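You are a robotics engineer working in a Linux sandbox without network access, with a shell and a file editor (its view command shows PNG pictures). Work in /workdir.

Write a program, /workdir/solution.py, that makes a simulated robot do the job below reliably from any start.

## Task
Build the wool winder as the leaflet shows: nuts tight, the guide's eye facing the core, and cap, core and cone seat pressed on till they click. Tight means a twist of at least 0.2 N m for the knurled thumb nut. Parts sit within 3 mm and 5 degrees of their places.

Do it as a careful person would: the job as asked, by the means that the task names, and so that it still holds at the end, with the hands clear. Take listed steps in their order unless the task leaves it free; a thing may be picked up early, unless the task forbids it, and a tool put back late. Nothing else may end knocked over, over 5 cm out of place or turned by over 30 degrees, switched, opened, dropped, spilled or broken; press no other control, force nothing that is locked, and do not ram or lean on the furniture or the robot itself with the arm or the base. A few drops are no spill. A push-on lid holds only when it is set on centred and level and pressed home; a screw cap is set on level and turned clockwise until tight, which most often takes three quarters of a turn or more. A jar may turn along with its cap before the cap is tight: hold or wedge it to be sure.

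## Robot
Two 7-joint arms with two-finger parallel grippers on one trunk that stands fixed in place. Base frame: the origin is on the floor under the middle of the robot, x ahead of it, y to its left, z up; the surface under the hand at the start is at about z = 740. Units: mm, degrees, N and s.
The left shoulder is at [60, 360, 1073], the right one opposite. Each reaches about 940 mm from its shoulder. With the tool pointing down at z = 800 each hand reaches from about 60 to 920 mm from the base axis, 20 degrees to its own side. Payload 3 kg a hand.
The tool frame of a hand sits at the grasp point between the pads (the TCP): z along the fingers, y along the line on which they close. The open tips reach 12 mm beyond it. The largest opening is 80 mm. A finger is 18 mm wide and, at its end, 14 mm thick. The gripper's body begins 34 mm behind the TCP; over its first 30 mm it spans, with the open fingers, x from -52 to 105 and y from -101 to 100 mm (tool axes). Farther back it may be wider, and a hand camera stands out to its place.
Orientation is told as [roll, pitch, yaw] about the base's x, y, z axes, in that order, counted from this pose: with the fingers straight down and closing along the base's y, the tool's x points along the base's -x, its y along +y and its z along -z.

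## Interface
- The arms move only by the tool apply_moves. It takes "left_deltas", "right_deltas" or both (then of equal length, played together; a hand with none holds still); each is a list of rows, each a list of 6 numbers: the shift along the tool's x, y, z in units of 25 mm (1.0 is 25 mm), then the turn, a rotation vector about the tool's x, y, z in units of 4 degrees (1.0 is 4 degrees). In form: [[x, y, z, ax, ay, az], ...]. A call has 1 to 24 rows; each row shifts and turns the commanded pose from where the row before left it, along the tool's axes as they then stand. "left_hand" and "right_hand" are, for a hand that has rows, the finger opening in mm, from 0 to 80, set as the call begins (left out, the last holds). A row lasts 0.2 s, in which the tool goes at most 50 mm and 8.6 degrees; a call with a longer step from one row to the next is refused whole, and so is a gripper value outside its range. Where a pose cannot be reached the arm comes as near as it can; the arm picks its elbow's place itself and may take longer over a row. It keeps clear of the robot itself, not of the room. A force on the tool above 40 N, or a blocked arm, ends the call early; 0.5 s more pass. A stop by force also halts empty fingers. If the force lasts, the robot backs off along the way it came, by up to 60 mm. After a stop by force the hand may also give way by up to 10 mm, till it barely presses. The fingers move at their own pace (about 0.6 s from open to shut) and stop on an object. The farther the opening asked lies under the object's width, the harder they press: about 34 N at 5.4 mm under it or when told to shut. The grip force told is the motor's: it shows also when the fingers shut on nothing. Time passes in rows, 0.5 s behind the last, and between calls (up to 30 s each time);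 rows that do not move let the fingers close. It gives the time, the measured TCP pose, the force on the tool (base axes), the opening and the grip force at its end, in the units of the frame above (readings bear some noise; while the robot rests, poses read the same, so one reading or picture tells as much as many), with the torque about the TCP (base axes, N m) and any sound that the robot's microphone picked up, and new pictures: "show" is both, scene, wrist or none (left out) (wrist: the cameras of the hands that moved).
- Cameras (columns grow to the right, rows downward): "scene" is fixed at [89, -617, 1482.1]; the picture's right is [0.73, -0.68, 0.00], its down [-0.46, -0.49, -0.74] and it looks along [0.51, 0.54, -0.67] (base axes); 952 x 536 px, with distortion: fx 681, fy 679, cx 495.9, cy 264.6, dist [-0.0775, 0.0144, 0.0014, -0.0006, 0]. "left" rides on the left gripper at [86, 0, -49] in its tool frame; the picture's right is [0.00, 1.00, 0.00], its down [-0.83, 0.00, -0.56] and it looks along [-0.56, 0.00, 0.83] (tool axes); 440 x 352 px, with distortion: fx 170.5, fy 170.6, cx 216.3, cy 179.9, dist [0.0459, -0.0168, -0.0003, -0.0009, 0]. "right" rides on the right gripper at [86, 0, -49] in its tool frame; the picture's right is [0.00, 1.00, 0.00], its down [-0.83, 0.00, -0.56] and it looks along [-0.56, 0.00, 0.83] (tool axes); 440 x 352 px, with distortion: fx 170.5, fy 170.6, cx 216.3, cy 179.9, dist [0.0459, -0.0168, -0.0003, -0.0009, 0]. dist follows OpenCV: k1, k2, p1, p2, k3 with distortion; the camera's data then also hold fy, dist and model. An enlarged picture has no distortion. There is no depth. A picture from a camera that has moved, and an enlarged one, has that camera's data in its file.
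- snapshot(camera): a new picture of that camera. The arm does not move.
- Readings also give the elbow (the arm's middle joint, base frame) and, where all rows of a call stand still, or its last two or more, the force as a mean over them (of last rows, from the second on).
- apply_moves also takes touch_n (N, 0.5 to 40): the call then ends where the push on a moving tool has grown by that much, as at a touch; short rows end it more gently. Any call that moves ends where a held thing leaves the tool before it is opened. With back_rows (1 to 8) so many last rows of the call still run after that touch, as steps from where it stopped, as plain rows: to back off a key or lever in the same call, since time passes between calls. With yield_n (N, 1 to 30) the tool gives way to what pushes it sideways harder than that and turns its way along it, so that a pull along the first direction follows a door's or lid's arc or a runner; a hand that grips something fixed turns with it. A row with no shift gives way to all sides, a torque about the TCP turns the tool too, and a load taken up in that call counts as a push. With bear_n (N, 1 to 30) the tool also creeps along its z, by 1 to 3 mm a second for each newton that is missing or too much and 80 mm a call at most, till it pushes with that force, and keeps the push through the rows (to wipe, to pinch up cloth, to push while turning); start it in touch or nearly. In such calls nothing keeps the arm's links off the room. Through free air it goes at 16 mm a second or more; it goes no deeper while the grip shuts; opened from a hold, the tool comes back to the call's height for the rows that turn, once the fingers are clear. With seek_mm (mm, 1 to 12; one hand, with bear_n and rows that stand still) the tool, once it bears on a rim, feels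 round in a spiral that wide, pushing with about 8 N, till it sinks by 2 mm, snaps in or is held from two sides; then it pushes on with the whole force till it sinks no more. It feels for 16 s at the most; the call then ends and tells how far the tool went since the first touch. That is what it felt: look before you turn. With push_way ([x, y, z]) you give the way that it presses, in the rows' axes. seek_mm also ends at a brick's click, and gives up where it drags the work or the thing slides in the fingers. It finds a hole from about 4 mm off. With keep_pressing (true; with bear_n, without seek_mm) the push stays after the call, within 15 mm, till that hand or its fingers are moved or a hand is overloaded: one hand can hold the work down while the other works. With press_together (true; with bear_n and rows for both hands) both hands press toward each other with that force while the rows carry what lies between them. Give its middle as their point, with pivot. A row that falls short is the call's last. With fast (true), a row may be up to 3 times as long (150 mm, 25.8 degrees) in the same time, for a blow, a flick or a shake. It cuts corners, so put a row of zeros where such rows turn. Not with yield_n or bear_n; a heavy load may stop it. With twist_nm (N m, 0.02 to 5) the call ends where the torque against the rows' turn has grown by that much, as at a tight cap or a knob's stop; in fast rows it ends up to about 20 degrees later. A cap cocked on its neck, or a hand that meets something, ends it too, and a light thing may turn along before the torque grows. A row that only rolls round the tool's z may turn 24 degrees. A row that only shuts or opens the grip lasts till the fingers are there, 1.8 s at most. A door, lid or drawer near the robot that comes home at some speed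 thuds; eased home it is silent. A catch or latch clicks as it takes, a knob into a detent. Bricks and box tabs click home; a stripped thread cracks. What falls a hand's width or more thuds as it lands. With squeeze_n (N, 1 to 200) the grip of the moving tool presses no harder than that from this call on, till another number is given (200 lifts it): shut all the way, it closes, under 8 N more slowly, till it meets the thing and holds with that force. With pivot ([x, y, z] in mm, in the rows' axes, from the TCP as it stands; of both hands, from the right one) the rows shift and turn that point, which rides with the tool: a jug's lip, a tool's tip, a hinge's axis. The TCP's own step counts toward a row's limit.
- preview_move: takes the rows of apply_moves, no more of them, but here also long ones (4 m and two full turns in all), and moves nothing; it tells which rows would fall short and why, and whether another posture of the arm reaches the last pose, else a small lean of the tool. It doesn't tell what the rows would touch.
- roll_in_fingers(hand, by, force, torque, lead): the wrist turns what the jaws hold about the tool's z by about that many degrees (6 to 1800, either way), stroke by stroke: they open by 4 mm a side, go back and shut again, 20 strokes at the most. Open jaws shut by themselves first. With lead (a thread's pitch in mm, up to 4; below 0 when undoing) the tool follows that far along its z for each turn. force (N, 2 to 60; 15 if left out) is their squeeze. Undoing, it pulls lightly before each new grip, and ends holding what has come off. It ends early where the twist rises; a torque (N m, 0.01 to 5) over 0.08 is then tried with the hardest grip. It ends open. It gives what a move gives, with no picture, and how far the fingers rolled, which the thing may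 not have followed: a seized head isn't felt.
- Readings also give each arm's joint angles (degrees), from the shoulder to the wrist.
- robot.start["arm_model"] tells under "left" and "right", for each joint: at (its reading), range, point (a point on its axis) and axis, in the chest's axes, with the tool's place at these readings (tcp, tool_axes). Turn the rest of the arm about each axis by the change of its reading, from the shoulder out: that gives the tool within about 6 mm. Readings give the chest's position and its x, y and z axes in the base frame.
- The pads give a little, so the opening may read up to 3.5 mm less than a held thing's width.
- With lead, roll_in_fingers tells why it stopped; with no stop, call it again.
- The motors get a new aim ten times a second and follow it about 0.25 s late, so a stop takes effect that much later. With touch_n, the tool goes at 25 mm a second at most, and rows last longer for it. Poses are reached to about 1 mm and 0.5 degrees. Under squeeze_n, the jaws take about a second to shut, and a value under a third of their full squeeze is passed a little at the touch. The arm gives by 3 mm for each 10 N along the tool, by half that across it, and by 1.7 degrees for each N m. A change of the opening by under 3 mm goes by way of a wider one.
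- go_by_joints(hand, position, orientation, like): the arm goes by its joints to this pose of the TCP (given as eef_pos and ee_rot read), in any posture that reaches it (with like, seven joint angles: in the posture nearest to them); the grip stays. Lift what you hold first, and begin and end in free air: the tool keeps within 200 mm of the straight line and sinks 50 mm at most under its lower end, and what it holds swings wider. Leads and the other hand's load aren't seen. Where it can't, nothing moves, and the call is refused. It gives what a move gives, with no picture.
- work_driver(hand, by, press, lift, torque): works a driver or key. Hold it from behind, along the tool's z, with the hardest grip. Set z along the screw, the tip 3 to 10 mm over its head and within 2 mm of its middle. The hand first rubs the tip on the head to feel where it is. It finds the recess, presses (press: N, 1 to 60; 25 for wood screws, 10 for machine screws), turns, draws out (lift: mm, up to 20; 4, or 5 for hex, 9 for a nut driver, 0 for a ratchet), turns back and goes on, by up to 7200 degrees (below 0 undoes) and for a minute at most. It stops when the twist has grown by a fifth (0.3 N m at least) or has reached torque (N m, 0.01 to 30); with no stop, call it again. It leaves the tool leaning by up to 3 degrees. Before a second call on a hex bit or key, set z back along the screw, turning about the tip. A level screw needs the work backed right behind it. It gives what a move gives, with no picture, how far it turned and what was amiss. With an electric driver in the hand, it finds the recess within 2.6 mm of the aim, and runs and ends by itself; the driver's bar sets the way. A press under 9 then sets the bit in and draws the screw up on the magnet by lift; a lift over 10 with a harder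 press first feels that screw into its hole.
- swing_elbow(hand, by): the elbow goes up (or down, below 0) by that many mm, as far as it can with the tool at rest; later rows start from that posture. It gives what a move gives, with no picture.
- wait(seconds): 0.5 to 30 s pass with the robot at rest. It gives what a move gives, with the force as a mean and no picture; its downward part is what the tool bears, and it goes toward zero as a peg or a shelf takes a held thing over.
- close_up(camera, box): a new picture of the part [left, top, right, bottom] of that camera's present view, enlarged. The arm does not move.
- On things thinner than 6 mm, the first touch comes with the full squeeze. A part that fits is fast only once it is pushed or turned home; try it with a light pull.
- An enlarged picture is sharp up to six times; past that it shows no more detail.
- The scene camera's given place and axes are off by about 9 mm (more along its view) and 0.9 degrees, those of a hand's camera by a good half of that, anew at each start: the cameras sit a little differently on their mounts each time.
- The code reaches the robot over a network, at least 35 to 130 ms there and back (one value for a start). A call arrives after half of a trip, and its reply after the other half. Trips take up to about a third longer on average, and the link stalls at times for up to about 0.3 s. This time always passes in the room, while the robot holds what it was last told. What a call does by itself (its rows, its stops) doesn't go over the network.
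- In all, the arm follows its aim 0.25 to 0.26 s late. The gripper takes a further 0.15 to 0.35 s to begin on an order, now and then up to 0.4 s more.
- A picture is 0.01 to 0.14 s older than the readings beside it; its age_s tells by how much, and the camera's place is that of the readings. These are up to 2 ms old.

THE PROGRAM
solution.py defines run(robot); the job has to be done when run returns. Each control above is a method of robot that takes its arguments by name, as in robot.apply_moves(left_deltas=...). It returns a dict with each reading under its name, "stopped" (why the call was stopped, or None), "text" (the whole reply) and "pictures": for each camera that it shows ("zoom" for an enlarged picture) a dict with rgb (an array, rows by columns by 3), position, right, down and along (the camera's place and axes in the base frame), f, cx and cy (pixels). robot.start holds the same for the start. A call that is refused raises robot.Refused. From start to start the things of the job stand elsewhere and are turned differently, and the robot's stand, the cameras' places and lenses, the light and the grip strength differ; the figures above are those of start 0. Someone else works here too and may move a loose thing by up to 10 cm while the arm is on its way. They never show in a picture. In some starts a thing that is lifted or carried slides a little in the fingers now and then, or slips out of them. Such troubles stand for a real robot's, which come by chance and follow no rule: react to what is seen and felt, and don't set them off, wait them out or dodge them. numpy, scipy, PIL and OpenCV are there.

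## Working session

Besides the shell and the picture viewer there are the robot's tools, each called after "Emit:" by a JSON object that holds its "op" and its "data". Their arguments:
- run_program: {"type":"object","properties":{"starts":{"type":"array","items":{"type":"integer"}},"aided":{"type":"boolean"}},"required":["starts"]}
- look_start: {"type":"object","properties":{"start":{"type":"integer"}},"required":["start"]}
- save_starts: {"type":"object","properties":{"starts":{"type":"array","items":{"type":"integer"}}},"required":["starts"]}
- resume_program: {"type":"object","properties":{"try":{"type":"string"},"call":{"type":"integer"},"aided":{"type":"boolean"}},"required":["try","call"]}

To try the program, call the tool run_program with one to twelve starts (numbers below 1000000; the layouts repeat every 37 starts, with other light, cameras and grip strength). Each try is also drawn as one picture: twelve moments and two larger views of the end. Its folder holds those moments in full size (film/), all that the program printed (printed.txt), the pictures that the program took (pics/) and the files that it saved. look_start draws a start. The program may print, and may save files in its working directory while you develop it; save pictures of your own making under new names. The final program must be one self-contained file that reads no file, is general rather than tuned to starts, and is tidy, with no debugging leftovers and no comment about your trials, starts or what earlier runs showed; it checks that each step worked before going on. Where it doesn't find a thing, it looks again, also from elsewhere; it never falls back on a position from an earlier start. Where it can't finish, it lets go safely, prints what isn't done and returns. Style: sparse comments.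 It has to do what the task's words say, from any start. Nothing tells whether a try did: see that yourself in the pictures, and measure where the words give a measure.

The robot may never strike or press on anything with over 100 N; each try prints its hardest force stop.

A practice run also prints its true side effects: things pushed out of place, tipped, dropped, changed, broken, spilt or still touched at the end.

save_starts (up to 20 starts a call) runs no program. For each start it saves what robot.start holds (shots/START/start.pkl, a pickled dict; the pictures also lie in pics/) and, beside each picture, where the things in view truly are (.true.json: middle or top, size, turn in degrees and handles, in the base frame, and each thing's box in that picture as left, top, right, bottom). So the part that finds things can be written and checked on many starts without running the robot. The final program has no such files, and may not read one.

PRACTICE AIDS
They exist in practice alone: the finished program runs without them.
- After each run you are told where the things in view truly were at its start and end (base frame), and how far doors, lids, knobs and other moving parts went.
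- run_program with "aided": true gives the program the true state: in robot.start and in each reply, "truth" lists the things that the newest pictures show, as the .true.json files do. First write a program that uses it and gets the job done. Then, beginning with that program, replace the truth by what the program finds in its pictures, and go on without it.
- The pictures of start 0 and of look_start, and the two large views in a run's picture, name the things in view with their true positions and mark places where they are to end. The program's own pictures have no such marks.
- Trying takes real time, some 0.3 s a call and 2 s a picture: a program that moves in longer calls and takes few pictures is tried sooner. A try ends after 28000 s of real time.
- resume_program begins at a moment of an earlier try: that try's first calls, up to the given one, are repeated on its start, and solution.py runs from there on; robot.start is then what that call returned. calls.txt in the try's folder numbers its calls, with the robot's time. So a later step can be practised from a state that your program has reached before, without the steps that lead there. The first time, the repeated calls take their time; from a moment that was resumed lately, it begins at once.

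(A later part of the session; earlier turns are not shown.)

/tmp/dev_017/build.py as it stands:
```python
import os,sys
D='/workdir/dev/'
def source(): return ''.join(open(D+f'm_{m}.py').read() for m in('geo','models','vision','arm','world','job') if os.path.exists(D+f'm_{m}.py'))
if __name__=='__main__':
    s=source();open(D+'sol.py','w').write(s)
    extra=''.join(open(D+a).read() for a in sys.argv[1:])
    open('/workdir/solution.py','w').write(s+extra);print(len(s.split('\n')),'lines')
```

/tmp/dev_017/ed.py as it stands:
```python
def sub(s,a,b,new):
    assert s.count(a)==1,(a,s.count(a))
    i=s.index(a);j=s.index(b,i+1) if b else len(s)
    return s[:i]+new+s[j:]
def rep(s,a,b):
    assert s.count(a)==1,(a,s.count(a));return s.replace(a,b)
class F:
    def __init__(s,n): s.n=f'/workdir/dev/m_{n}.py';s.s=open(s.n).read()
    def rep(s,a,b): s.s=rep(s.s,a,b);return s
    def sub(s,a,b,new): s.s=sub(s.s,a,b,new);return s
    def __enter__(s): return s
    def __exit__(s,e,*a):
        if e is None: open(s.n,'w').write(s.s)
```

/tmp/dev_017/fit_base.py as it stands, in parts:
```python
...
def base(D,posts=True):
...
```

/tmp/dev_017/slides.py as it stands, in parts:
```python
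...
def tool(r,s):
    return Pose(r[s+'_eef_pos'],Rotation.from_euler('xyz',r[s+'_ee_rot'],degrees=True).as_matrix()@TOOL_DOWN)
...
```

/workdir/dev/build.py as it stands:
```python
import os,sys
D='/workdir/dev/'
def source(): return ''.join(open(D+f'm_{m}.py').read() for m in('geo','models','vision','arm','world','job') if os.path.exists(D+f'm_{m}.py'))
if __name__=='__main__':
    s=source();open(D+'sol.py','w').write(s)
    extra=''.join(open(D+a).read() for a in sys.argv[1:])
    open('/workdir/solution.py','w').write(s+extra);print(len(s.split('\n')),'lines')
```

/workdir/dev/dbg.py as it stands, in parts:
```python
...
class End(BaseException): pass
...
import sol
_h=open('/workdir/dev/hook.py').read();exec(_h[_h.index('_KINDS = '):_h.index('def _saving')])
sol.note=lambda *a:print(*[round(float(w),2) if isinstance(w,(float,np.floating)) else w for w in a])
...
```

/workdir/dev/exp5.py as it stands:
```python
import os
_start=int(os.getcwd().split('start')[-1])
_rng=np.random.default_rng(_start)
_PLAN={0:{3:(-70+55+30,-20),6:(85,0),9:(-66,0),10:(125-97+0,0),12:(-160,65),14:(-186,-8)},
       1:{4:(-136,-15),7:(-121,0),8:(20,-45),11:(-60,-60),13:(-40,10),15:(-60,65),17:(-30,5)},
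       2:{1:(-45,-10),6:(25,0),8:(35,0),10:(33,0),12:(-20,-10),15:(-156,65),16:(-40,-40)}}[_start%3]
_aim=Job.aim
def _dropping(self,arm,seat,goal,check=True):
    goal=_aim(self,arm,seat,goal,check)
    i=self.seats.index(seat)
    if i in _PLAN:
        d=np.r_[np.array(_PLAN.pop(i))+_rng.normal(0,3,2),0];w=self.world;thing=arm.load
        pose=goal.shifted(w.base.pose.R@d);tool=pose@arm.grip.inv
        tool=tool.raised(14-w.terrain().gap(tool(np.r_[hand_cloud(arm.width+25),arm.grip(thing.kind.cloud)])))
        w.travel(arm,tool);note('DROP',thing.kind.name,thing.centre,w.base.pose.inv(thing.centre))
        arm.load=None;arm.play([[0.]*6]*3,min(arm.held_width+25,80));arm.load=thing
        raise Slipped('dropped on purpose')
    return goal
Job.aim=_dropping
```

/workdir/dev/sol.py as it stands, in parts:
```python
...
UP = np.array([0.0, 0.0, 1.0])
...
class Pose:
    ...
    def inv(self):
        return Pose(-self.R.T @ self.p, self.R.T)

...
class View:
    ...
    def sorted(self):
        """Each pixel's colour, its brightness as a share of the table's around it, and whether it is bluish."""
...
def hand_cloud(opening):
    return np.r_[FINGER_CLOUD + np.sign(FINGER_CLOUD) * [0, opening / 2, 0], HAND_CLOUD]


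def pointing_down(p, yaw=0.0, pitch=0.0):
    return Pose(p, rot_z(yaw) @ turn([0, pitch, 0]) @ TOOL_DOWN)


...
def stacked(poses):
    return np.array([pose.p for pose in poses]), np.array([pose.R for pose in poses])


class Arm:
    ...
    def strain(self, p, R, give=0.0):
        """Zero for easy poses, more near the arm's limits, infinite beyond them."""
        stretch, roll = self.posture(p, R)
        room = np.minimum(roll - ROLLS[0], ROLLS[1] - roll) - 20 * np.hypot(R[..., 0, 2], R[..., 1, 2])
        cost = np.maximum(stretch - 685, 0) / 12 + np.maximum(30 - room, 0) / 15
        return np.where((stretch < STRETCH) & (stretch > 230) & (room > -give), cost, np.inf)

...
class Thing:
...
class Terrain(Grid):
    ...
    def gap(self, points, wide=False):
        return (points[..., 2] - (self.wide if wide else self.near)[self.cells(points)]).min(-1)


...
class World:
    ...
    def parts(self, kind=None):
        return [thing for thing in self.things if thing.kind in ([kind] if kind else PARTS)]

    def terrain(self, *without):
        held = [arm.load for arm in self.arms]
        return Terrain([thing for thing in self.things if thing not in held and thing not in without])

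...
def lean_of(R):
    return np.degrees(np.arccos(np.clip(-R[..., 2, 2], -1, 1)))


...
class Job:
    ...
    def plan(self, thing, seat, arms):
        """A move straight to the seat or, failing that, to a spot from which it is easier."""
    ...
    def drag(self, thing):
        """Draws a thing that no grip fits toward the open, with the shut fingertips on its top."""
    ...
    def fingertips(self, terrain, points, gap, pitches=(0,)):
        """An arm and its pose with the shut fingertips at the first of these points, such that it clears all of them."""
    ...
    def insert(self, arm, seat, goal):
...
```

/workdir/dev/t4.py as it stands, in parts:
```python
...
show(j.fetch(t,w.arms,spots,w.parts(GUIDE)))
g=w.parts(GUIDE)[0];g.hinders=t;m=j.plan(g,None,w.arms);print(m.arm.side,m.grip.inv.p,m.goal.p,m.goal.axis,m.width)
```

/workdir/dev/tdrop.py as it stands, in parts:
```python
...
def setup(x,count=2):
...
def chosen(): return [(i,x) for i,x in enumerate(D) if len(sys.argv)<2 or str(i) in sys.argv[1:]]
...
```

```bash
cd /workdir/dev; export OMP_NUM_THREADS=1 OPENBLAS_NUM_THREADS=1; cat > /tmp/q.py <<'E'
import sys;sys.path.insert(0,'/workdir/dev')
from tdrop import *
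import sol
sol.note=lambda *a:print(*a)
for i,x in chosen():
    j,w,kind,c,V=setup(x,1);t0=time.process_time()
    t=Thing(kind,Pose(c-kind.middle));w.things.append(t);t.scores={kind:2}
    print(i,w.base.pose.yaw,c,[ (o.kind.name,w.base.pose.inv(o.centre).round()) for o in w.parts() if not o.seat])
    def ft(terrain,points,gap,pitches):
        print((points[-1]-points[0])@w.base.pose.R)
        for pitch in pitches:
            rows=[]
            for yaw in range(0,360,15):
                tools=[pointing_down(p+UP*(15 if pitch else 12),yaw,pitch) for p in points]
                g=[terrain.gap(tool(hand_cloud(0))) for tool in tools]
                rows.append((min(g),yaw,np.round(g),[bool(np.isfinite(a.strain(*stacked(tools)).max())) for a in w.arms]))
            print(pitch,sorted(rows,key=by_first)[-2:])
        raise End()
    j.fingertips=ft
    try:j.drag(t)
    except (End,Trouble) as e:print(repr(e))
E
python /tmp/q.py 11 29
```

```text
11 -89.95005647523337 [626.  72. 791.] [('yarn guide', array([464., 137.,  67.])), ('cone seat', array([341.,  25.,  18.])), ('thumb nut', array([29.,  4., 51.]))]
[ 0.04 45.   -0.01]
0 [(np.float64(-28.605749511718727), 240, array([-29., -27.,  19.]), [True, False]), (np.float64(-27.007543945312477), 225, array([-24., -27.,   2.]), [True, True])]
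-20 [(np.float64(-11.538528619528734), 270, array([-12., -12.,  12.]), [True, False]), (np.float64(-10.121985415143172), 240, array([-10.,   7.,  -5.]), [True, False])]
20 [(np.float64(-9.404004060368266), 105, array([-9., -2., -0.]), [False, True]), (np.float64(-9.361855712248826), 90, array([-9., -9., 12.]), [False, True])]
-35 [(np.float64(-14.724425932592112), 240, array([ -8.,  -7., -15.]), [True, False]), (np.float64(-11.296593378664852), 195, array([-11.,   5.,  43.]), [True, False])]
35 [(np.float64(-14.724425932592112), 60, array([ -8.,  -7., -15.]), [True, False]), (np.float64(-11.296593378664852), 15, array([-11.,   5.,  43.]), [True, False])]
-50 [(np.float64(-25.148313286612847), 240, array([-19., -24., -25.]), [True, False]), (np.float64(-14.26301516684373), 195, array([-14.,  10., -12.]), [False, False])]
50 [(np.float64(-25.148313286612847), 60, array([-19., -24., -25.]), [True, False]), (np.float64(-14.26301516684373), 15, array([-14.,  10., -12.]), [False, False])]
End()
29 -89.93350854230606 [574. -97. 756.] [('yarn guide', array([473., 170.,  67.])), ('cone seat', array([ 179., -178.,   18.])), ('tension spring', array([198., 112.,   9.])), ('tension disc', array([148., -48.,  16.]))]
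[ -0.05 -45.     0.  ]
0 [(np.float64(-33.92983398437502), 270, array([-34., -34., -34.]), [True, False]), (np.float64(-15.730798339843773), 15, array([-16.,  -8.,  -8.]), [True, True])]
-20 [(np.float64(-10.797178506983869), 0, array([-11.,  -2.,  10.]), [True, True]), (np.float64(-7.166320033904185), 345, array([-7.,  1., 10.]), [True, True])]
20 [(np.float64(-10.797178506983869), 180, array([-11.,  -2.,  10.]), [True, True]), (np.float64(-7.166320033904185), 165, array([-7.,  1., 10.]), [True, True])]
-35 [(np.float64(-24.457140776342158), 105, array([-24., -24., -24.]), [False, True]), (np.float64(-12.101865119933564), 345, array([-12.,   5.,   5.]), [True, True])]
35 [(np.float64(-12.955099240285563), 180, array([-13.,   2.,   9.]), [True, True]), (np.float64(-12.101865119933564), 165, array([-12.,   9.,   9.]), [True, True])]
-50 [(np.float64(-25.053500575593716), 330, array([-25., -25., -25.]), [True, False]), (np.float64(-25.053500575593716), 345, array([-25., -25., -25.]), [True, False])]
50 [(np.float64(-8.251143613323961), 150, array([-8.,  3.,  4.]), [True, True]), (np.float64(-0.996462091566741), 165, array([-1., 10., 10.]), [True, True])]
End()
```

```bash
cd /workdir/dev; export OMP_NUM_THREADS=1 OPENBLAS_NUM_THREADS=1; cat > /tmp/e.py <<'E'
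import sys;sys.path.insert(0,'/workdir/dev')
from ed import F
with F('job') as f:
    f.rep("self.fingertips(terrain, [top, top + shift / 2, top + shift], 0, (0, -20, 20, -35, 35, -50, 50))",
          "self.fingertips(terrain, top + np.outer((0.15, 0.65, 1.15), shift), 0, range(-60, 61, 12))")
E
python /tmp/e.py; python build.py hook.py; cat > /tmp/q.py <<'E'
import sys;sys.path.insert(0,'/workdir/dev')
from tdrop import *
import sol
sol.note=lambda *a:print(*a)
for i,x in chosen():
    j,w,kind,c,V=setup(x,1);t0=time.process_time()
    t=Thing(kind,Pose(c-kind.middle));w.things.append(t);t.scores={kind:2}
    m=j.plan(t,None,w.arms);print('grip',m and lean_of((t.pose@m.grip.inv).R))
    def tr(arm,tool,o): print(arm.side,'lean',lean_of(tool.R),tool.R[:,2]@w.base.pose.R);raise End()
    w.travel=tr
    try:j.drag(t)
    except (End,Trouble) as e:print(repr(e))
    print(i,kind.name,w.base.pose.inv(t.centre),'%.0fs'%(time.process_time()-t0))
E
sed -i 's/^    m=j.plan/    j.world.park=lambda a:None;Arm.would_reach=lambda *a:True\n    m=j.plan/' /tmp/q.py; python /tmp/q.py 11 14 17 26 29 32
```

```text
2381 lines
grip 0.0
Trouble('no fingertip can get there')
11 thumb nut [28.53  3.62 51.07] 1s
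grip None
drag tension disc right [569.   -45.   760.52] [-45.   0.   0.]
right lean 11.999999999999988 [-0.21  0.   -0.98]
End()
14 tension disc [145.49 -53.49  16.11] 20s
grip 0.0
drag axle cap right [615.  73. 799.] [-41.57 -17.22   0.  ]
right lean 0.0 [ 0.  0. -1.]
End()
17 axle cap [28.85 -6.58 50.98] 1s
grip 8.000000000000027
drag spacer right [596.   36.  788.5] [-41.57 -17.22   0.  ]
right lean 0.0 [ 0. -0. -1.]
End()
26 spacer [ 14.87 -25.48  36.  ] 1s
grip None
drag tension disc right [574.   -97.   760.52] [-45.   0.   0.]
right lean 11.999999999999988 [-0.21  0.   -0.98]
End()
29 tension disc [147.85 -47.63  16.05] 21s
grip 8.537736462515939e-07
drag axle cap left [638. 123. 799.] [ 41.57 -17.22   0.  ]
left lean 0.0 [ 0. -0. -1.]
End()
32 axle cap [27.76 16.06 51.03] 1s
```

```bash
cd /workdir/dev; python build.py hook.py exp5.py
```

```text
2381 lines
```

Emit:
{"op": "run_program", "data": {"starts": [46,47,48,54,55,56], "aided": true}}

```text
start 46: the program ran to its end; ended at 4070 s after 1865 calls; force stops 0; side effects: ww nut2 on the floor; picture: runs/026_start46/film.png
truly, at the start (base frame, mm): large white gear middle [411.0, 56.0, 762.0], turned 104.0 degrees; yellow gear middle [398.0, 155.0, 751.0], turned -176.0 degrees; small orange gear middle [533.0, 416.0, 762.0], turned 5.0 degrees; black spacer middle [484.0, 332.0, 752.0], turned -157.0 degrees; black spacer middle [877.0, 226.0, 752.0], turned -103.0 degrees; gear cover middle [741.0, 322.0, 757.0], turned -93.0 degrees; red crank middle [490.0, -203.0, 764.0], turned -130.0 degrees; black platter middle [589.0, -324.0, 760.0], turned -87.0 degrees; yarn guide middle [761.0, -358.0, 807.0], turned -6.0 degrees; white tension disc middle [495.0, 16.0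, 744.0], turned -130.0 degrees; white tension disc middle [397.0, -69.0, 744.0], turned -54.0 degrees; tension spring middle [714.0, -248.0, 749.0], turned -1.0 degrees; black axle cap middle [484.0, -96.0, 748.0], turned -44.0 degrees; teal core middle [742.0, -145.0, 781.0], turned -111.0 degrees; knurled thumb nut middle [743.0, 15.0, 748.0], turned -148.0 degrees; knurled thumb nut middle [737.0, -79.0, 748.0], turned 2.0 degrees
truly, at the end (base frame, mm): large white gear middle [622.0, 100.0, 776.0], turned 92.0 degrees; yellow gear middle [622.0, 40.0, 765.0], turned 157.0 degrees; small orange gear middle [622.0, 4.0, 776.0], turned -31.0 degrees; black spacer middle [622.0, 155.0, 764.0], turned 158.0 degrees; black spacer middle [623.0, -50.0, 764.0], turned -170.0 degrees; gear cover middle [623.0, 52.0, 780.0], turned -90.0 degrees; red crank middle [621.0, 121.0, 815.0], turned -88.0 degrees; black platter middle [622.0, 4.0, 806.0], turned -31.0 degrees; yarn guide middle [761.0, -358.0, 807.0], turned -6.0 degrees; white tension disc middle [557.0, -84.0, 768.0], turned -135.0 degrees; white tension disc middle [557.0, -84.0, 777.0], turned -30.0 degrees; tension spring middle [556.0, -85.0, 791.0], turned 14.0 degrees; black axle cap middle [622.0, 101.0, 819.0], turned -44.0 degrees; teal core middle [622.0, 4.0, 848.0], turned -99.0 degrees; knurled thumb nut middle [622.0, 155.0, 791.0], turned -172.0 degrees; knurled thumb nut middle [622.0, -50.0, 791.0], turned -36.0 degrees
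Stopped: the thumb nut could not be taken. Not done: thumb nut, cone seat, yarn guide
cpu 946 s, clock 4070 s

start 47: the program ran to its end; ended at 1809 s after 1170 calls; force stops 2, the hardest at 40 N; side effects: none; picture: runs/026_start47/film.png
truly, at the start (base frame, mm): large white gear middle [393.0, 225.0, 762.0], turned 138.0 degrees; yellow gear middle [690.0, 498.0, 751.0], turned -24.0 degrees; small orange gear middle [872.0, 285.0, 762.0], turned -155.0 degrees; black spacer middle [673.0, 257.0, 752.0], turned 102.0 degrees; black spacer middle [713.0, 55.0, 752.0], turned 33.0 degrees; gear cover middle [756.0, 298.0, 757.0], turned -91.0 degrees; red crank middle [408.0, -58.0, 764.0], turned 109.0 degrees; black platter middle [780.0, -158.0, 760.0], turned -103.0 degrees; yarn guide middle [767.0, -369.0, 807.0], turned 7.0 degrees; white tension disc middle [521.0, -464.0, 744.0], turned 91.0 degrees; white tension disc middle [410.0, -346.0, 744.0], turned -134.0 degrees; tension spring middle [667.0, -230.0, 749.0], turned -13.0 degrees; black axle cap middle [472.0, 124.0, 748.0], turned 40.0 degrees; teal core middle [641.0, -301.0, 781.0], turned 150.0 degrees; knurled thumb nut middle [513.0, 225.0, 748.0], turned -22.0 degrees; knurled thumb nut middle [609.0, 241.0, 748.0], turned 39.0 degrees
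truly, at the end (base frame, mm): large white gear middle [622.0, 101.0, 776.0], turned 135.0 degrees; yellow gear middle [622.0, 40.0, 765.0], turned 15.0 degrees; small orange gear middle [622.0, 4.0, 776.0], turned 162.0 degrees; black spacer middle [622.0, -50.0, 764.0], turned 71.0 degrees; black spacer middle [622.0, 156.0, 764.0], turned 29.0 degrees; gear cover middle [622.0, 53.0, 780.0], turned -90.0 degrees; red crank middle [627.0, 120.0, 815.0], turned -105.0 degrees; black platter middle [622.0, 3.0, 806.0], turned -78.0 degrees; yarn guide middle [552.0, 4.0, 811.0], turned 90.0 degrees; white tension disc middle [557.0, -85.0, 777.0], turned 136.0 degrees; white tension disc middle [557.0, -85.0, 768.0], turned 44.0 degrees; tension spring middle [558.0, -86.0, 791.0], turned 2.0 degrees; black axle cap middle [622.0, 101.0, 819.0], turned 41.0 degrees; teal core middle [622.0, 3.0, 848.0], turned -179.0 degrees; knurled thumb nut middle [622.0, -50.0, 791.0], turned -73.0 degrees; knurled thumb nut middle [622.0, 155.0, 791.0], turned 2.0 degrees
cpu 320 s, clock 1809 s

start 48: the program ran to its end; ended at 1597 s after 776 calls; force stops 0; side effects: none; picture: runs/026_start48/film.png
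truly, at the start (base frame, mm): large white gear middle [503.0, 470.0, 762.0], turned -135.0 degrees; yellow gear middle [484.0, 355.0, 751.0], turned -30.0 degrees; small orange gear middle [807.0, 532.0, 762.0], turned 59.0 degrees; black spacer middle [605.0, 428.0, 752.0], turned 141.0 degrees; black spacer middle [592.0, 549.0, 752.0], turned 12.0 degrees; gear cover middle [787.0, 369.0, 757.0], turned -89.0 degrees; red crank middle [454.0, 78.0, 764.0], turned -92.0 degrees; black platter middle [808.0, -348.0, 760.0], turned 110.0 degrees; yarn guide middle [688.0, -234.0, 807.0], turned -25.0 degrees; white tension disc middle [727.0, 28.0, 744.0], turned 82.0 degrees; white tension disc middle [536.0, -165.0, 744.0], turned 8.0 degrees; tension spring middle [517.0, -238.0, 749.0], turned -141.0 degrees; black axle cap middle [722.0, 159.0, 748.0], turned 87.0 degrees; teal core middle [646.0, -352.0, 781.0], turned -118.0 degrees; knurled thumb nut middle [486.0, -123.0, 748.0], turned 63.0 degrees; knurled thumb nut middle [752.0, 208.0, 748.0], turned 160.0 degrees
truly, at the end (base frame, mm): large white gear middle [622.0, 200.0, 776.0], turned -165.0 degrees; yellow gear middle [622.0, 140.0, 765.0], turned -44.0 degrees; small orange gear middle [622.0, 104.0, 776.0], turned 13.0 degrees; black spacer middle [622.0, 255.0, 764.0], turned 116.0 degrees; black spacer middle [622.0, 50.0, 764.0], turned -32.0 degrees; gear cover middle [621.0, 153.0, 780.0], turned -90.0 degrees; red crank middle [627.0, 220.0, 815.0], turned -105.0 degrees; yarn guide middle [688.0, -234.0, 807.0], turned -25.0 degrees; white tension disc middle [727.0, 28.0, 744.0], turned 82.0 degrees; white tension disc middle [536.0, -165.0, 744.0], turned 8.0 degrees; tension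 spring middle [517.0, -238.0, 749.0], turned -141.0 degrees; black axle cap middle [439.0, 184.0, 749.0], turned -29.0 degrees; teal core middle [646.0, -352.0, 781.0], turned -118.0 degrees; knurled thumb nut middle [622.0, 50.0, 791.0], turned 115.0 degrees; knurled thumb nut middle [628.0, 172.0, 791.0], turned 161.0 degrees; grey cone seat middle [847.0, -185.0, 758.0], turned -65.0 degrees
Stopped: too many steps. Not done: axle cap, core, tension disc, tension disc, tension spring, thumb nut, cone seat, yarn guide
cpu 358 s, clock 1597 s

start 54: the program ran to its end; ended at 1427 s after 730 calls; force stops 0; side effects: none; picture: runs/026_start54/film.png
truly, at the start (base frame, mm): large white gear middle [463.0, 7.0, 762.0], turned 89.0 degrees; yellow gear middle [438.0, 207.0, 751.0], turned -113.0 degrees; small orange gear middle [627.0, 207.0, 762.0], turned -27.0 degrees; black spacer middle [764.0, 89.0, 752.0], turned 18.0 degrees; black spacer middle [566.0, 391.0, 752.0], turned 95.0 degrees; gear cover middle [716.0, 277.0, 757.0], turned -76.0 degrees; red crank middle [832.0, -345.0, 764.0], turned 33.0 degrees; black platter middle [521.0, -282.0, 760.0], turned 16.0 degrees; yarn guide middle [689.0, -392.0, 807.0], turned -18.0 degrees; white tension disc middle [552.0, -400.0, 744.0], turned 171.0 degrees; white tension disc middle [406.0, -228.0, 744.0], turned 0.0 degrees; tension spring middle [708.0, -76.0, 749.0], turned 161.0 degrees; black axle cap middle [710.0, 7.0, 748.0], turned -80.0 degrees; teal core middle [726.0, -149.0, 781.0], turned -153.0 degrees; knurled thumb nut middle [713.0, 56.0, 748.0], turned 129.0 degrees; knurled thumb nut middle [483.0, -151.0, 748.0], turned 142.0 degrees
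truly, at the end (base frame, mm): large white gear middle [622.0, 51.0, 776.0], turned 89.0 degrees; yellow gear middle [622.0, -10.0, 765.0], turned -142.0 degrees; small orange gear middle [622.0, -46.0, 776.0], turned -60.0 degrees; black spacer middle [622.0, 106.0, 764.0], turned -33.0 degrees; black spacer middle [622.0, -100.0, 764.0], turned 50.0 degrees; gear cover middle [623.0, 3.0, 780.0], turned -90.0 degrees; red crank middle [606.0, 63.0, 815.0], turned -37.0 degrees; black platter middle [622.0, -47.0, 806.0], turned 60.0 degrees; yarn guide middle [552.0, -46.0, 811.0], turned 90.0 degrees; white tension disc middle [558.0, -135.0, 777.0], turned -151.0 degrees; white tension disc middle [558.0, -135.0, 768.0], turned 2.0 degrees; tension spring middle [557.0, -136.0, 791.0], turned 163.0 degrees; black axle cap middle [622.0, 51.0, 819.0], turned -66.0 degrees; teal core middle [622.0, -47.0, 848.0], turned -138.0 degrees; knurled thumb nut middle [622.0, 105.0, 791.0], turned 106.0 degrees; knurled thumb nut middle [622.0, -100.0, 791.0], turned 119.0 degrees
cpu 183 s, clock 1427 s

start 55: the program ran to its end; ended at 1557 s after 817 calls; force stops 1, the hardest at 40 N; side effects: none; picture: runs/026_start55/film.png
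truly, at the start (base frame, mm): large white gear middle [439.0, 252.0, 762.0], turned 66.0 degrees; yellow gear middle [613.0, 272.0, 751.0], turned 134.0 degrees; small orange gear middle [710.0, 65.0, 762.0], turned 24.0 degrees; black spacer middle [895.0, 277.0, 752.0], turned -132.0 degrees; black spacer middle [525.0, 375.0, 752.0], turned -123.0 degrees; gear cover middle [760.0, 283.0, 757.0], turned -88.0 degrees; red crank middle [651.0, -321.0, 764.0], turned -164.0 degrees; black platter middle [359.0, -378.0, 760.0], turned -150.0 degrees; yarn guide middle [793.0, -421.0, 807.0], turned 0.0 degrees; white tension disc middle [728.0, -98.0, 744.0], turned 45.0 degrees; white tension disc middle [787.0, -192.0, 744.0], turned -65.0 degrees; tension spring middle [733.0, -148.0, 749.0], turned 37.0 degrees; black axle cap middle [701.0, 10.0, 748.0], turned 68.0 degrees; teal core middle [677.0, -437.0, 781.0], turned 146.0 degrees; knurled thumb nut middle [750.0, 2.0, 748.0], turned 33.0 degrees; knurled thumb nut middle [798.0, -53.0, 748.0], turned -169.0 degrees
truly, at the end (base frame, mm): large white gear middle [622.0, 51.0, 776.0], turned 60.0 degrees; yellow gear middle [622.0, -10.0, 765.0], turned 112.0 degrees; small orange gear middle [622.0, -46.0, 776.0], turned 1.0 degrees; black spacer middle [622.0, -100.0, 764.0], turned -112.0 degrees; black spacer middle [622.0, 105.0, 764.0], turned -142.0 degrees; gear cover middle [623.0, 2.0, 780.0], turned -90.0 degrees; red crank middle [612.0, 68.0, 815.0], turned -60.0 degrees; black platter middle [622.0, -46.0, 806.0], turned -118.0 degrees; yarn guide middle [552.0, -46.0, 811.0], turned 90.0 degrees; white tension disc middle [557.0, -135.0, 768.0], turned 45.0 degrees; white tension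 disc middle [557.0, -135.0, 777.0], turned -29.0 degrees; tension spring middle [557.0, -135.0, 791.0], turned 38.0 degrees; black axle cap middle [622.0, 51.0, 820.0], turned 54.0 degrees; teal core middle [622.0, -46.0, 848.0], turned -178.0 degrees; knurled thumb nut middle [622.0, 105.0, 791.0], turned 12.0 degrees; knurled thumb nut middle [622.0, -100.0, 791.0], turned -173.0 degrees
cpu 226 s, clock 1557 s

start 56: the program ran to its end; ended at 1771 s after 825 calls; force stops 0; side effects: none; picture: runs/026_start56/film.png
truly, at the start (base frame, mm): large white gear middle [546.0, 357.0, 762.0], turned 170.0 degrees; yellow gear middle [592.0, 458.0, 751.0], turned -6.0 degrees; small orange gear middle [775.0, 165.0, 762.0], turned -137.0 degrees; black spacer middle [353.0, 136.0, 752.0], turned -16.0 degrees; black spacer middle [461.0, 250.0, 752.0], turned -73.0 degrees; gear cover middle [752.0, 396.0, 757.0], turned -98.0 degrees; red crank middle [605.0, -297.0, 764.0], turned -158.0 degrees; black platter middle [419.0, -46.0, 760.0], turned -12.0 degrees; yarn guide middle [754.0, -212.0, 807.0], turned 11.0 degrees; white tension disc middle [864.0, -232.0, 744.0], turned 96.0 degrees; white tension disc middle [642.0, -420.0, 744.0], turned -4.0 degrees; tension spring middle [646.0, -171.0, 749.0], turned 46.0 degrees; black axle cap middle [773.0, 40.0, 748.0], turned -34.0 degrees; teal core middle [570.0, -193.0, 781.0], turned -64.0 degrees; knurled thumb nut middle [472.0, 49.0, 748.0], turned -131.0 degrees; knurled thumb nut middle [764.0, 99.0, 748.0], turned 94.0 degrees
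truly, at the end (base frame, mm): large white gear middle [622.0, 150.0, 776.0], turned -179.0 degrees; yellow gear middle [622.0, 90.0, 765.0], turned 8.0 degrees; small orange gear middle [622.0, 54.0, 776.0], turned -92.0 degrees; black spacer middle [622.0, 0.0, 764.0], turned -4.0 degrees; black spacer middle [622.0, 205.0, 764.0], turned -72.0 degrees; gear cover middle [622.0, 102.0, 780.0], turned -90.0 degrees; red crank middle [419.0, 80.0, 764.0], turned -30.0 degrees; black platter middle [419.0, -46.0, 760.0], turned -12.0 degrees; yarn guide middle [754.0, -212.0, 807.0], turned 11.0 degrees; white tension disc middle [864.0, -232.0, 744.0], turned 96.0 degrees; white tension disc middle [642.0, -420.0, 744.0], turned -4.0 degrees; tension spring middle [646.0, -171.0, 749.0], turned 46.0 degrees; black axle cap middle [775.0, 37.0, 748.0], turned -29.0 degrees; teal core middle [605.0, -231.0, 781.0], turned -61.0 degrees; knurled thumb nut middle [622.0, 0.0, 791.0], turned -155.0 degrees; knurled thumb nut middle [490.0, 174.0, 748.0], turned 123.0 degrees
Stopped: too many steps. Not done: crank, platter, axle cap, core, tension disc, tension disc, tension spring, thumb nut, cone seat, yarn guide
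cpu 278 s, clock 1771 s
```

```bash
cd /workdir/dev; cat tr.sh; for s in 46 48 56; do echo "#### $s"; grep -E "DROP|TROUBLE|search|comb|study|drag|set down|== fit" /workdir/runs/026_start$s/notes.txt | cut -c1-170 | tail -n 75; done
```

```text
#!/bin/bash
# tr.sh run [max]: the troubles of a run in short
grep -E "DROP|TROUBLE|search|study|comb|drag|set down|meeting|settled" /workdir/runs/$1/notes.txt | grep -v purpose | sed -E 's/ \(\(left.*//; s/TROUBLE Trouble//; s/ [0-9]+s\]/]/; s/ +/ /g; s/\((thumb nut|tension disc|axle cap|spacer|tension spring|crank|core|platter|yarn guide|cone seat|yellow gear) (-?[0-9.]+)\)/\2/g; s/(\.[0-9])[0-9]/\1/g; s/clock.*//' | awk '{k=$0; sub(/^\[[0-9]+\] /,"",k); if (k ~ /^search/) {printf "s%s ", $NF} else print $0}' | cut -c1-140 | head -${2:-30}
#### 46
[1304 2785s] study ((thumb nut 0.45) (tension disc 0.32)) [548.69 153.38 759.3 ] [-0.    0.92  0.4 ]
[1304 2785s] TROUBLE Trouble('no thumb nut is in sight') ((left [ 430.6  478.9 1030.8] None) (right [542.  120.5 835.5] None))
[1305 2786s] == fit thumb nut
[1310 2795s] TROUBLE Trouble('the thumb nut could not be taken') ((left [546.9 182.3 805.4] None) (right [ 430.2 -482.  1028.8] None))
[1311 2796s] search thumb nut 0
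[1322 2828s] study ((thumb nut 0.16) (tension disc 0.07) (thumb nut 0.18) (tension disc 0.22) (thumb nut 0.34) (tension disc 0.18)) [548.61 174.63 748.43] [-0.01  0.65  0
[1327 2841s] comb thumb nut 0.45 [566.84 139.29 764.77] [-1.   -0.01 -0.05] (2.08 2.08)
[1327 2841s] == fit thumb nut
[1331 2857s] TROUBLE Trouble('the thumb nut could not be taken') ((left [540.6 141.  807.9] None) (right [ 430.8 -479.1 1031.4] None))
[1331 2857s] search thumb nut 0
[1337 2869s] comb thumb nut 0.47 [641.57 161.55 795.91] [ 1.    0.   -0.03] (2.07 2.07)
[1337 2869s] == fit thumb nut
[1341 2880s] TROUBLE Trouble('the thumb nut could not be taken') ((left [679.5 160.3 830.3] None) (right [ 430.8 -479.1 1031.4] None))
[1341 2880s] search thumb nut 0
[1348 2896s] comb thumb nut 0.39 [645.19 192.77 753.15] [-0.01  1.    0.06] (2.08 2.08)
[1376 2960s] study () None None
[1376 2960s] == fit thumb nut
[1376 2960s] search thumb nut 0
[1390 2978s] search thumb nut 1
[1412 3013s] study () None None
[1417 3025s] comb thumb nut 0.3 [637.05 151.21 813.41] [-1.   -0.06  0.02] (2.07 2.07)
[1422 3046s] comb thumb nut 0.29 [597.22  59.44 795.78] [ 0.99 -0.11  0.01] (2.08 2.08)
[1427 3068s] comb thumb nut 0.16 [598.77 -44.23 795.83] [ 0.98 -0.19  0.01] (2.09 2.07)
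[1427 3068s] search thumb nut 2
[1449 3116s] study () None None
[1449 3116s] search thumb nut 3
[1468 3145s] comb thumb nut 0.26 [550.03 134.24 761.64] [0.11 0.67 0.74] (2.08 2.08)
[1473 3168s] comb thumb nut 0.31 [597.39  60.13 795.76] [ 0.98 -0.17  0.02] (2.08 2.06)
[1478 3187s] comb thumb nut 0.14 [637.23 -63.2  796.21] [ 0.78 -0.63 -0.01] (2.08 2.07)
[1478 3187s] search thumb nut 4
[1501 3237s] study () None None
[1514 3275s] study () None None
[1514 3275s] TROUBLE Trouble('no thumb nut is in sight') ((left [ 433.2  480.6 1031.2] None) (right [543.5 121.1 834.5] None))
[1515 3277s] == fit thumb nut
[1515 3277s] search thumb nut 0
[1540 3325s] study () None None
[1540 3325s] search thumb nut 1
[1562 3358s] study () None None
[1567 3369s] comb thumb nut 0.26 [550.5   81.54 762.58] [0.09 0.67 0.73] (2.07 2.07)
[1572 3387s] comb thumb nut 0.27 [597.65  62.67 796.31] [ 0.99 -0.14  0.01] (2.07 2.07)
[1577 3405s] comb thumb nut 0.14 [625.88 -43.23 809.99] [-0.32  0.6   0.73] (2.08 2.07)
[1577 3405s] search thumb nut 2
[1599 3449s] study () None None
[1609 3477s] study ((thumb nut 0.17) (tension disc 0.56)) [561.12 170.45 742.72] [0.02 0.2  0.98]
[1609 3477s] search thumb nut 3
[1627 3509s] comb thumb nut 0.25 [637.03 155.1  812.7 ] [-0.93 -0.36  0.04] (2.08 2.07)
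[1632 3527s] comb thumb nut 0.19 [546.45  63.47 762.46] [ 0.25 -0.62  0.74] (2.08 2.07)
[1638 3552s] comb thumb nut 0.16 [567.51 -78.45 793.76] [ 0.93  0.38 -0.01] (2.09 2.08)
[1638 3552s] search thumb nut 4
[1661 3604s] study () None None
[1674 3640s] study () None None
[1674 3640s] TROUBLE Trouble('no thumb nut is in sight') ((left [ 431.  478. 1030.] None) (right [544.8 117.9 830.5] None))
[1675 3642s] == fit thumb nut
[1675 3642s] search thumb nut 0
[1700 3692s] study () None None
[1700 3692s] search thumb nut 1
[1722 3724s] study () None None
[1733 3757s] study () None None
[1738 3767s] comb thumb nut 0.34 [604.65 139.86 795.28] [-1.   -0.03 -0.03] (2.09 2.09)
[1743 3786s] comb thumb nut 0.24 [557.3    6.5  783.06] [ 0.1   1.   -0.01] (2.09 2.09)
[1748 3808s] comb thumb nut 0.19 [620.81 -53.1  809.77] [0.56 0.38 0.73] (2.08 2.08)
[1748 3808s] search thumb nut 2
[1770 3851s] study () None None
[1779 3869s] study () None None
[1779 3869s] search thumb nut 3
[1807 3924s] study () None None
[1812 3934s] comb thumb nut 0.36 [636.71 129.3  796.35] [-0.97 -0.25  0.  ] (2.09 2.07)
[1817 3951s] comb thumb nut 0.27 [597.59  60.55 796.21] [ 0.98 -0.17  0.02] (2.09 2.06)
[1822 3968s] comb thumb nut 0.13 [625.87 -43.13 809.35] [-0.31  0.61  0.73] (2.09 2.08)
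[1822 3968s] search thumb nut 4
[1845 4014s] study () None None
[1857 4054s] study ((thumb nut 0.44) (tension disc 0.33)) [548.86 153.38 759.03] [0.01 0.91 0.41]
[1857 4054s] TROUBLE Trouble('no thumb nut is in sight') ((left [ 433.3  481.  1027.4] None) (right [541.8 117.5 835.7] None))
[1858 4055s] == fit thumb nut
[1863 4064s] TROUBLE Trouble('the thumb nut could not be taken') ((left [546.2 183.5 806.8] None) (right [ 431.4 -479.3 1024.5] None))
#### 48
[148 303s] == fit spacer
[152 309s] study ((spacer 0.78)) [440.52 221.13 746.99] [ 1.   -0.01 -0.02]
[167 333s] set down spacer 0.04 [ 399.56 -140.63  753.93]
[171 345s] == fit spacer
[177 358s] study ((spacer 0.7)) [ 399.18 -135.7   752.56] [0.01 0.03 1.  ]
[192 386s] == fit spacer
[207 410s] == fit gear cover
[221 439s] == fit thumb nut
[232 459s] study () None None
[232 459s] TROUBLE Trouble('the thumb nut could not be taken') ((left [739.2 218.3 818.2] None) (right [ 429.2 -479.4 1028.9] None))
[232 459s] search thumb nut 0
[234 462s] == fit thumb nut
[242 474s] DROP thumb nut [627.14 168.6  816.66] [32.19  5.04 76.73]
[243 475s] TROUBLE Slipped('dropped on purpose') ((left [627.6 169.1 821.9] None) (right [ 429.2 -479.4 1028.9] None))
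[244 476s] search thumb nut 0
[251 493s] comb thumb nut 0.29 [656.53 169.96 764.67] [-1.    0.02 -0.02] (2.07 2.08)
[267 521s] == fit thumb nut
[334 655s] == fit thumb nut
[337 662s] == fit thumb nut
[345 674s] study ((thumb nut 0.82) (tension disc 0.36)) [801.62 130.71 747.6 ] [-0.01 -0.    1.  ]
[411 801s] == fit crank
[427 828s] == fit platter
[442 860s] DROP platter [617.81 171.6  846.79] [ 29.17  -4.28 106.86]
[443 861s] TROUBLE Slipped('dropped on purpose') ((left [ 432.4  480.9 1029.1] None) (right [617.7 173.8 863.2] None))
[443 861s] search platter 0
[455 889s] study () None None
[464 911s] study ((thumb nut 0.43) (tension disc 0.2)) [593.37  99.4  764.02] [0.85 0.   0.53]
[464 911s] == fit platter
[471 924s] study ((platter 0.75)) [486.61 163.44 761.08] [ 0.62  0.45 -0.64]
[494 975s] set down platter 0.15 [ 440.39 -120.81  760.8 ]
[496 977s] == fit platter
[518 1013s] == fit axle cap
[527 1031s] DROP axle cap [622.07 170.   837.97] [30.78 -0.03 98.05]
[528 1033s] TROUBLE Slipped('dropped on purpose') ((left [624.4 171.9 846.4] None) (right [ 426.7 -479.7 1033.7] None))
[529 1034s] search axle cap 0
[542 1062s] study () None None
[551 1079s] study () None None
[556 1089s] comb axle cap 0.43 [653.66 132.19 759.99] [-1.   -0.01 -0.01] (2.09 2.08)
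[556 1089s] == fit axle cap
[560 1104s] TROUBLE Trouble('the axle cap could not be taken') ((left [677.2 131.4 808.7] None) (right [ 431.2 -481.2 1029. ] None))
[560 1104s] search axle cap 0
[567 1119s] comb axle cap 0.42 [619.91 172.77 792.28] [ 0.58  0.2  -0.79] (2.08 2.08)
[568 1132s] == fit axle cap
[570 1143s] TROUBLE Trouble('the axle cap could not be taken') ((left [ 430.4  480.1 1028.8] None) (right [602.8 175.1 840.2] None))
[572 1149s] search axle cap 0
[585 1181s] study () None None
[596 1207s] study () None None
[601 1219s] comb axle cap 0.42 [620.56 169.81 792.5 ] [ 0.61 -0.08 -0.79] (2.08 2.08)
[602 1230s] == fit axle cap
[602 1230s] drag axle cap left [620.26 169.85 804.3 ] [-45.   0.   0.]
[607 1249s] TROUBLE Trouble('the axle cap could not be taken') ((left [566.  169.4 858.9] None) (right [ 430.9 -478.  1032.5] None))
[607 1249s] search axle cap 0
[613 1259s] study ((spacer 0.36) (axle cap 0.62) (tension spring 0.46)) [559.83 177.52 760.79] [ 0.96 -0.26  0.05]
[613 1259s] == fit axle cap
[626 1301s] set down axle cap 0.24 [439.99 180.44 749.19]
[628 1304s] == fit axle cap
[632 1310s] study ((axle cap 0.62)) [444.4  180.63 748.86] [ 1.   -0.02 -0.08]
[647 1357s] set down axle cap 0.79 [439.45 179.24 749.74]
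[649 1359s] == fit axle cap
[656 1376s] study ((axle cap 0.46) (axle cap 0.57)) [443.04 179.1  748.92] [ 1.   -0.01  0.01]
[672 1411s] set down axle cap 0.74 [437.71 183.33 750.43]
[675 1414s] TROUBLE Blocked('the right arm did not get through') ((left [ 430.1  481.5 1031.2] None) (right [411.9 168.3 782.3] None))
[679 1422s] == fit axle cap
[683 1430s] study ((axle cap 0.66)) [436.65 183.49 745.13] [-0.02 -0.01 -1.  ]
[702 1462s] set down axle cap -0.95 [439.59 179.69 749.5 ]
[705 1468s] == fit axle cap
[709 1475s] study ((axle cap 0.55)) [439.61 179.35 750.24] [-0.08 -0.66 -0.74]
[714 1493s] TROUBLE Trouble('the axle cap could not be taken') ((left [436.7 153.9 793. ] None) (right [ 429.9 -480.  1030.3] None))
[714 1493s] search axle cap 0
[716 1495s] == fit axle cap
[730 1514s] study ((spacer 0.26) (axle cap 0.7) (tension spring 0.49)) [441.52 181.07 748.65] [0.49 0.87 0.02]
[744 1535s] set down axle cap 0.21 [439.67 179.69 749.9 ]
[748 1546s] == fit axle cap
[752 1553s] study ((axle cap 0.69)) [438.74 180.87 745.21] [-0.02 -0.01 -1.  ]
[771 1584s] set down axle cap -0.62 [439.55 180.34 749.83]
#### 56
[102 230s] TROUBLE Trouble('the yellow gear could not be taken') ((left [569.9  88.3 822.1] None) (right [ 430.  -479.7 1028.8] None))
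[103 231s] search yellow gear 0
[115 262s] study ((yellow gear 0.49) (yellow gear 0.51) (yellow gear 0.67)) [568.16  86.02 775.51] [-0.02 -0.19 -0.98]
[115 262s] == fit yellow gear
[137 306s] set down yellow gear -0.3 [ 440.03 -160.14  750.7 ]
[139 308s] == fit yellow gear
[153 326s] == fit orange gear
[168 366s] == fit spacer
[183 389s] == fit spacer
[198 413s] == fit gear cover
[213 445s] == fit thumb nut
[221 457s] DROP thumb nut [623.89 176.98 813.72] [-25.73   1.87  73.58]
[222 459s] TROUBLE Slipped('dropped on purpose') ((left [624.1 176.5 819.6] None) (right [ 428.4 -480.1 1030. ] None))
[224 463s] search thumb nut 0
[236 491s] study () None None
[237 497s] == fit thumb nut
[248 517s] study () None None
[248 517s] TROUBLE Trouble('the thumb nut could not be taken') ((left [745.6 195.6 818.2] None) (right [ 429.4 -480.8 1029.4] None))
[249 520s] search thumb nut 0
[277 567s] study () None None
[278 570s] == fit thumb nut
[293 611s] TROUBLE Trouble('the thumb nut did not go on') ((left [619.8 206.3 822.1] None) (right [ 430.3 -478.  1030.3] None))
[299 617s] set down thumb nut 0.33 [439.3  199.26 748.43]
[302 622s] == fit thumb nut
[382 797s] == fit thumb nut
[384 802s] == fit thumb nut
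[386 805s] == fit thumb nut
[393 820s] study ((thumb nut 0.56) (tension disc 0.44)) [471.05  48.92 747.26] [ 0.06 -0.04  1.  ]
[395 830s] TROUBLE Trouble('the thumb nut could not be taken') ((left [473.8  46.9 797.8] None) (right [ 431.3 -480.  1029.8] None))
[398 842s] search thumb nut 0
[410 867s] study () None None
[436 917s] study ((thumb nut 0.35) (tension disc 0.18)) [549.05 210.08 753.36] [-0.71  0.    0.7 ]
[446 945s] study () None None
[446 945s] == fit thumb nut
[510 1062s] == fit crank
[519 1080s] DROP crank [626.19 132.39 844.03] [ 18.84   4.17 103.92]
[520 1082s] TROUBLE Slipped('dropped on purpose') ((left [ 431.2  481.2 1029. ] None) (right [626.1 112.3 835.6] None))
[520 1082s] search crank 0
[532 1122s] study ((thumb nut 0.18) (tension disc 0.19) (thumb nut 0.36) (tension disc 0.17)) [570.52 146.67 788.51] [0.66 0.   0.75]
[542 1157s] study ((thumb nut 0.32) (tension disc 0.27) (thumb nut 0.31) (tension disc 0.25) (thumb nut 0.26) (tension disc 0.35)) [751.59  58.72 756.18] [0.59 0.38 0.71]
[549 1175s] study ((crank 0.71)) [776.58  68.35 751.5 ] [-0.72  0.69  0.02]
[558 1208s] study ((thumb nut 0.32) (tension disc 0.2) (thumb nut 0.17) (tension disc 0.21)) [581.48 208.72 784.06] [0.83 0.   0.56]
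[558 1208s] == fit crank
[576 1252s] set down crank 0.05 [420.02  80.43 753.46]
[578 1255s] == fit crank
[583 1264s] study ((crank 0.73)) [420.15  80.12 752.16] [-0.71  0.7   0.03]
[598 1288s] set down crank 0.15 [419.63 180.44 763.81]
[602 1300s] == fit crank
[607 1312s] study ((crank 0.79)) [419.33 180.87 763.31] [-0.4  -0.02  0.92]
[631 1373s] TROUBLE Trouble('the crank did not go on') ((left [ 427.2  478.9 1029.7] None) (right [623.  150.9 850. ] None))
[637 1381s] set down crank 0.52 [420.55 160.36 764.18]
[639 1383s] == fit crank
[644 1393s] study ((crank 0.73)) [420.35 159.73 762.9 ] [-0.35  0.19  0.92]
[646 1403s] TROUBLE Trouble('the crank could not be taken') ((left [433.9 151.8 806.2] None) (right [ 431.8 -480.1 1032.4] None))
[647 1407s] search crank 0
[654 1421s] study ((crank 0.67)) [420.93 160.62 763.29] [-0.34  0.19  0.92]
[654 1421s] == fit crank
[676 1472s] TROUBLE Trouble('the crank did not go on') ((left [ 432.5  479.1 1030.9] None) (right [621.2 149.9 849.7] None))
[682 1478s] set down crank 0.35 [419.76  80.08 764.01]
[684 1481s] == fit crank
[689 1490s] study ((crank 0.76)) [420.19  79.94 762.44] [-0.34  0.2   0.92]
[711 1539s] TROUBLE Trouble('the crank did not go on') ((left [623.1 149.6 851.2] None) (right [ 432.7 -480.6 1029.6] None))
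[716 1545s] set down crank -0.11 [400.79 199.56 763.55]
[719 1550s] == fit crank
[724 1561s] study ((crank 0.72)) [400.35 199.56 762.98] [-0.34  0.19  0.92]
[744 1608s] TROUBLE Trouble('the crank did not go on') ((left [ 426.3  480.9 1029.6] None) (right [622.7 150.6 849.2] None))
[750 1615s] set down crank -0.13 [420.28  80.06 763.53]
[752 1617s] == fit crank
[757 1627s] study ((crank 0.79)) [420.66  79.57 762.88] [-0.34  0.2   0.92]
[778 1678s] TROUBLE Trouble('the crank did not go on') ((left [621.  149.4 853.9] None) (right [ 427.2 -480.7 1030.9] None))
[784 1685s] set down crank 0.11 [400.74 199.84 763.77]
[787 1690s] == fit crank
[792 1701s] study ((crank 0.73)) [400.41 199.51 762.86] [-0.35  0.19  0.92]
[816 1757s] TROUBLE Trouble('the crank did not go on') ((left [ 428.9  480.  1030.3] None) (right [621.7 148.6 850.5] None))
[822 1764s] set down crank 0.5 [419.5   80.68 764.16]
```

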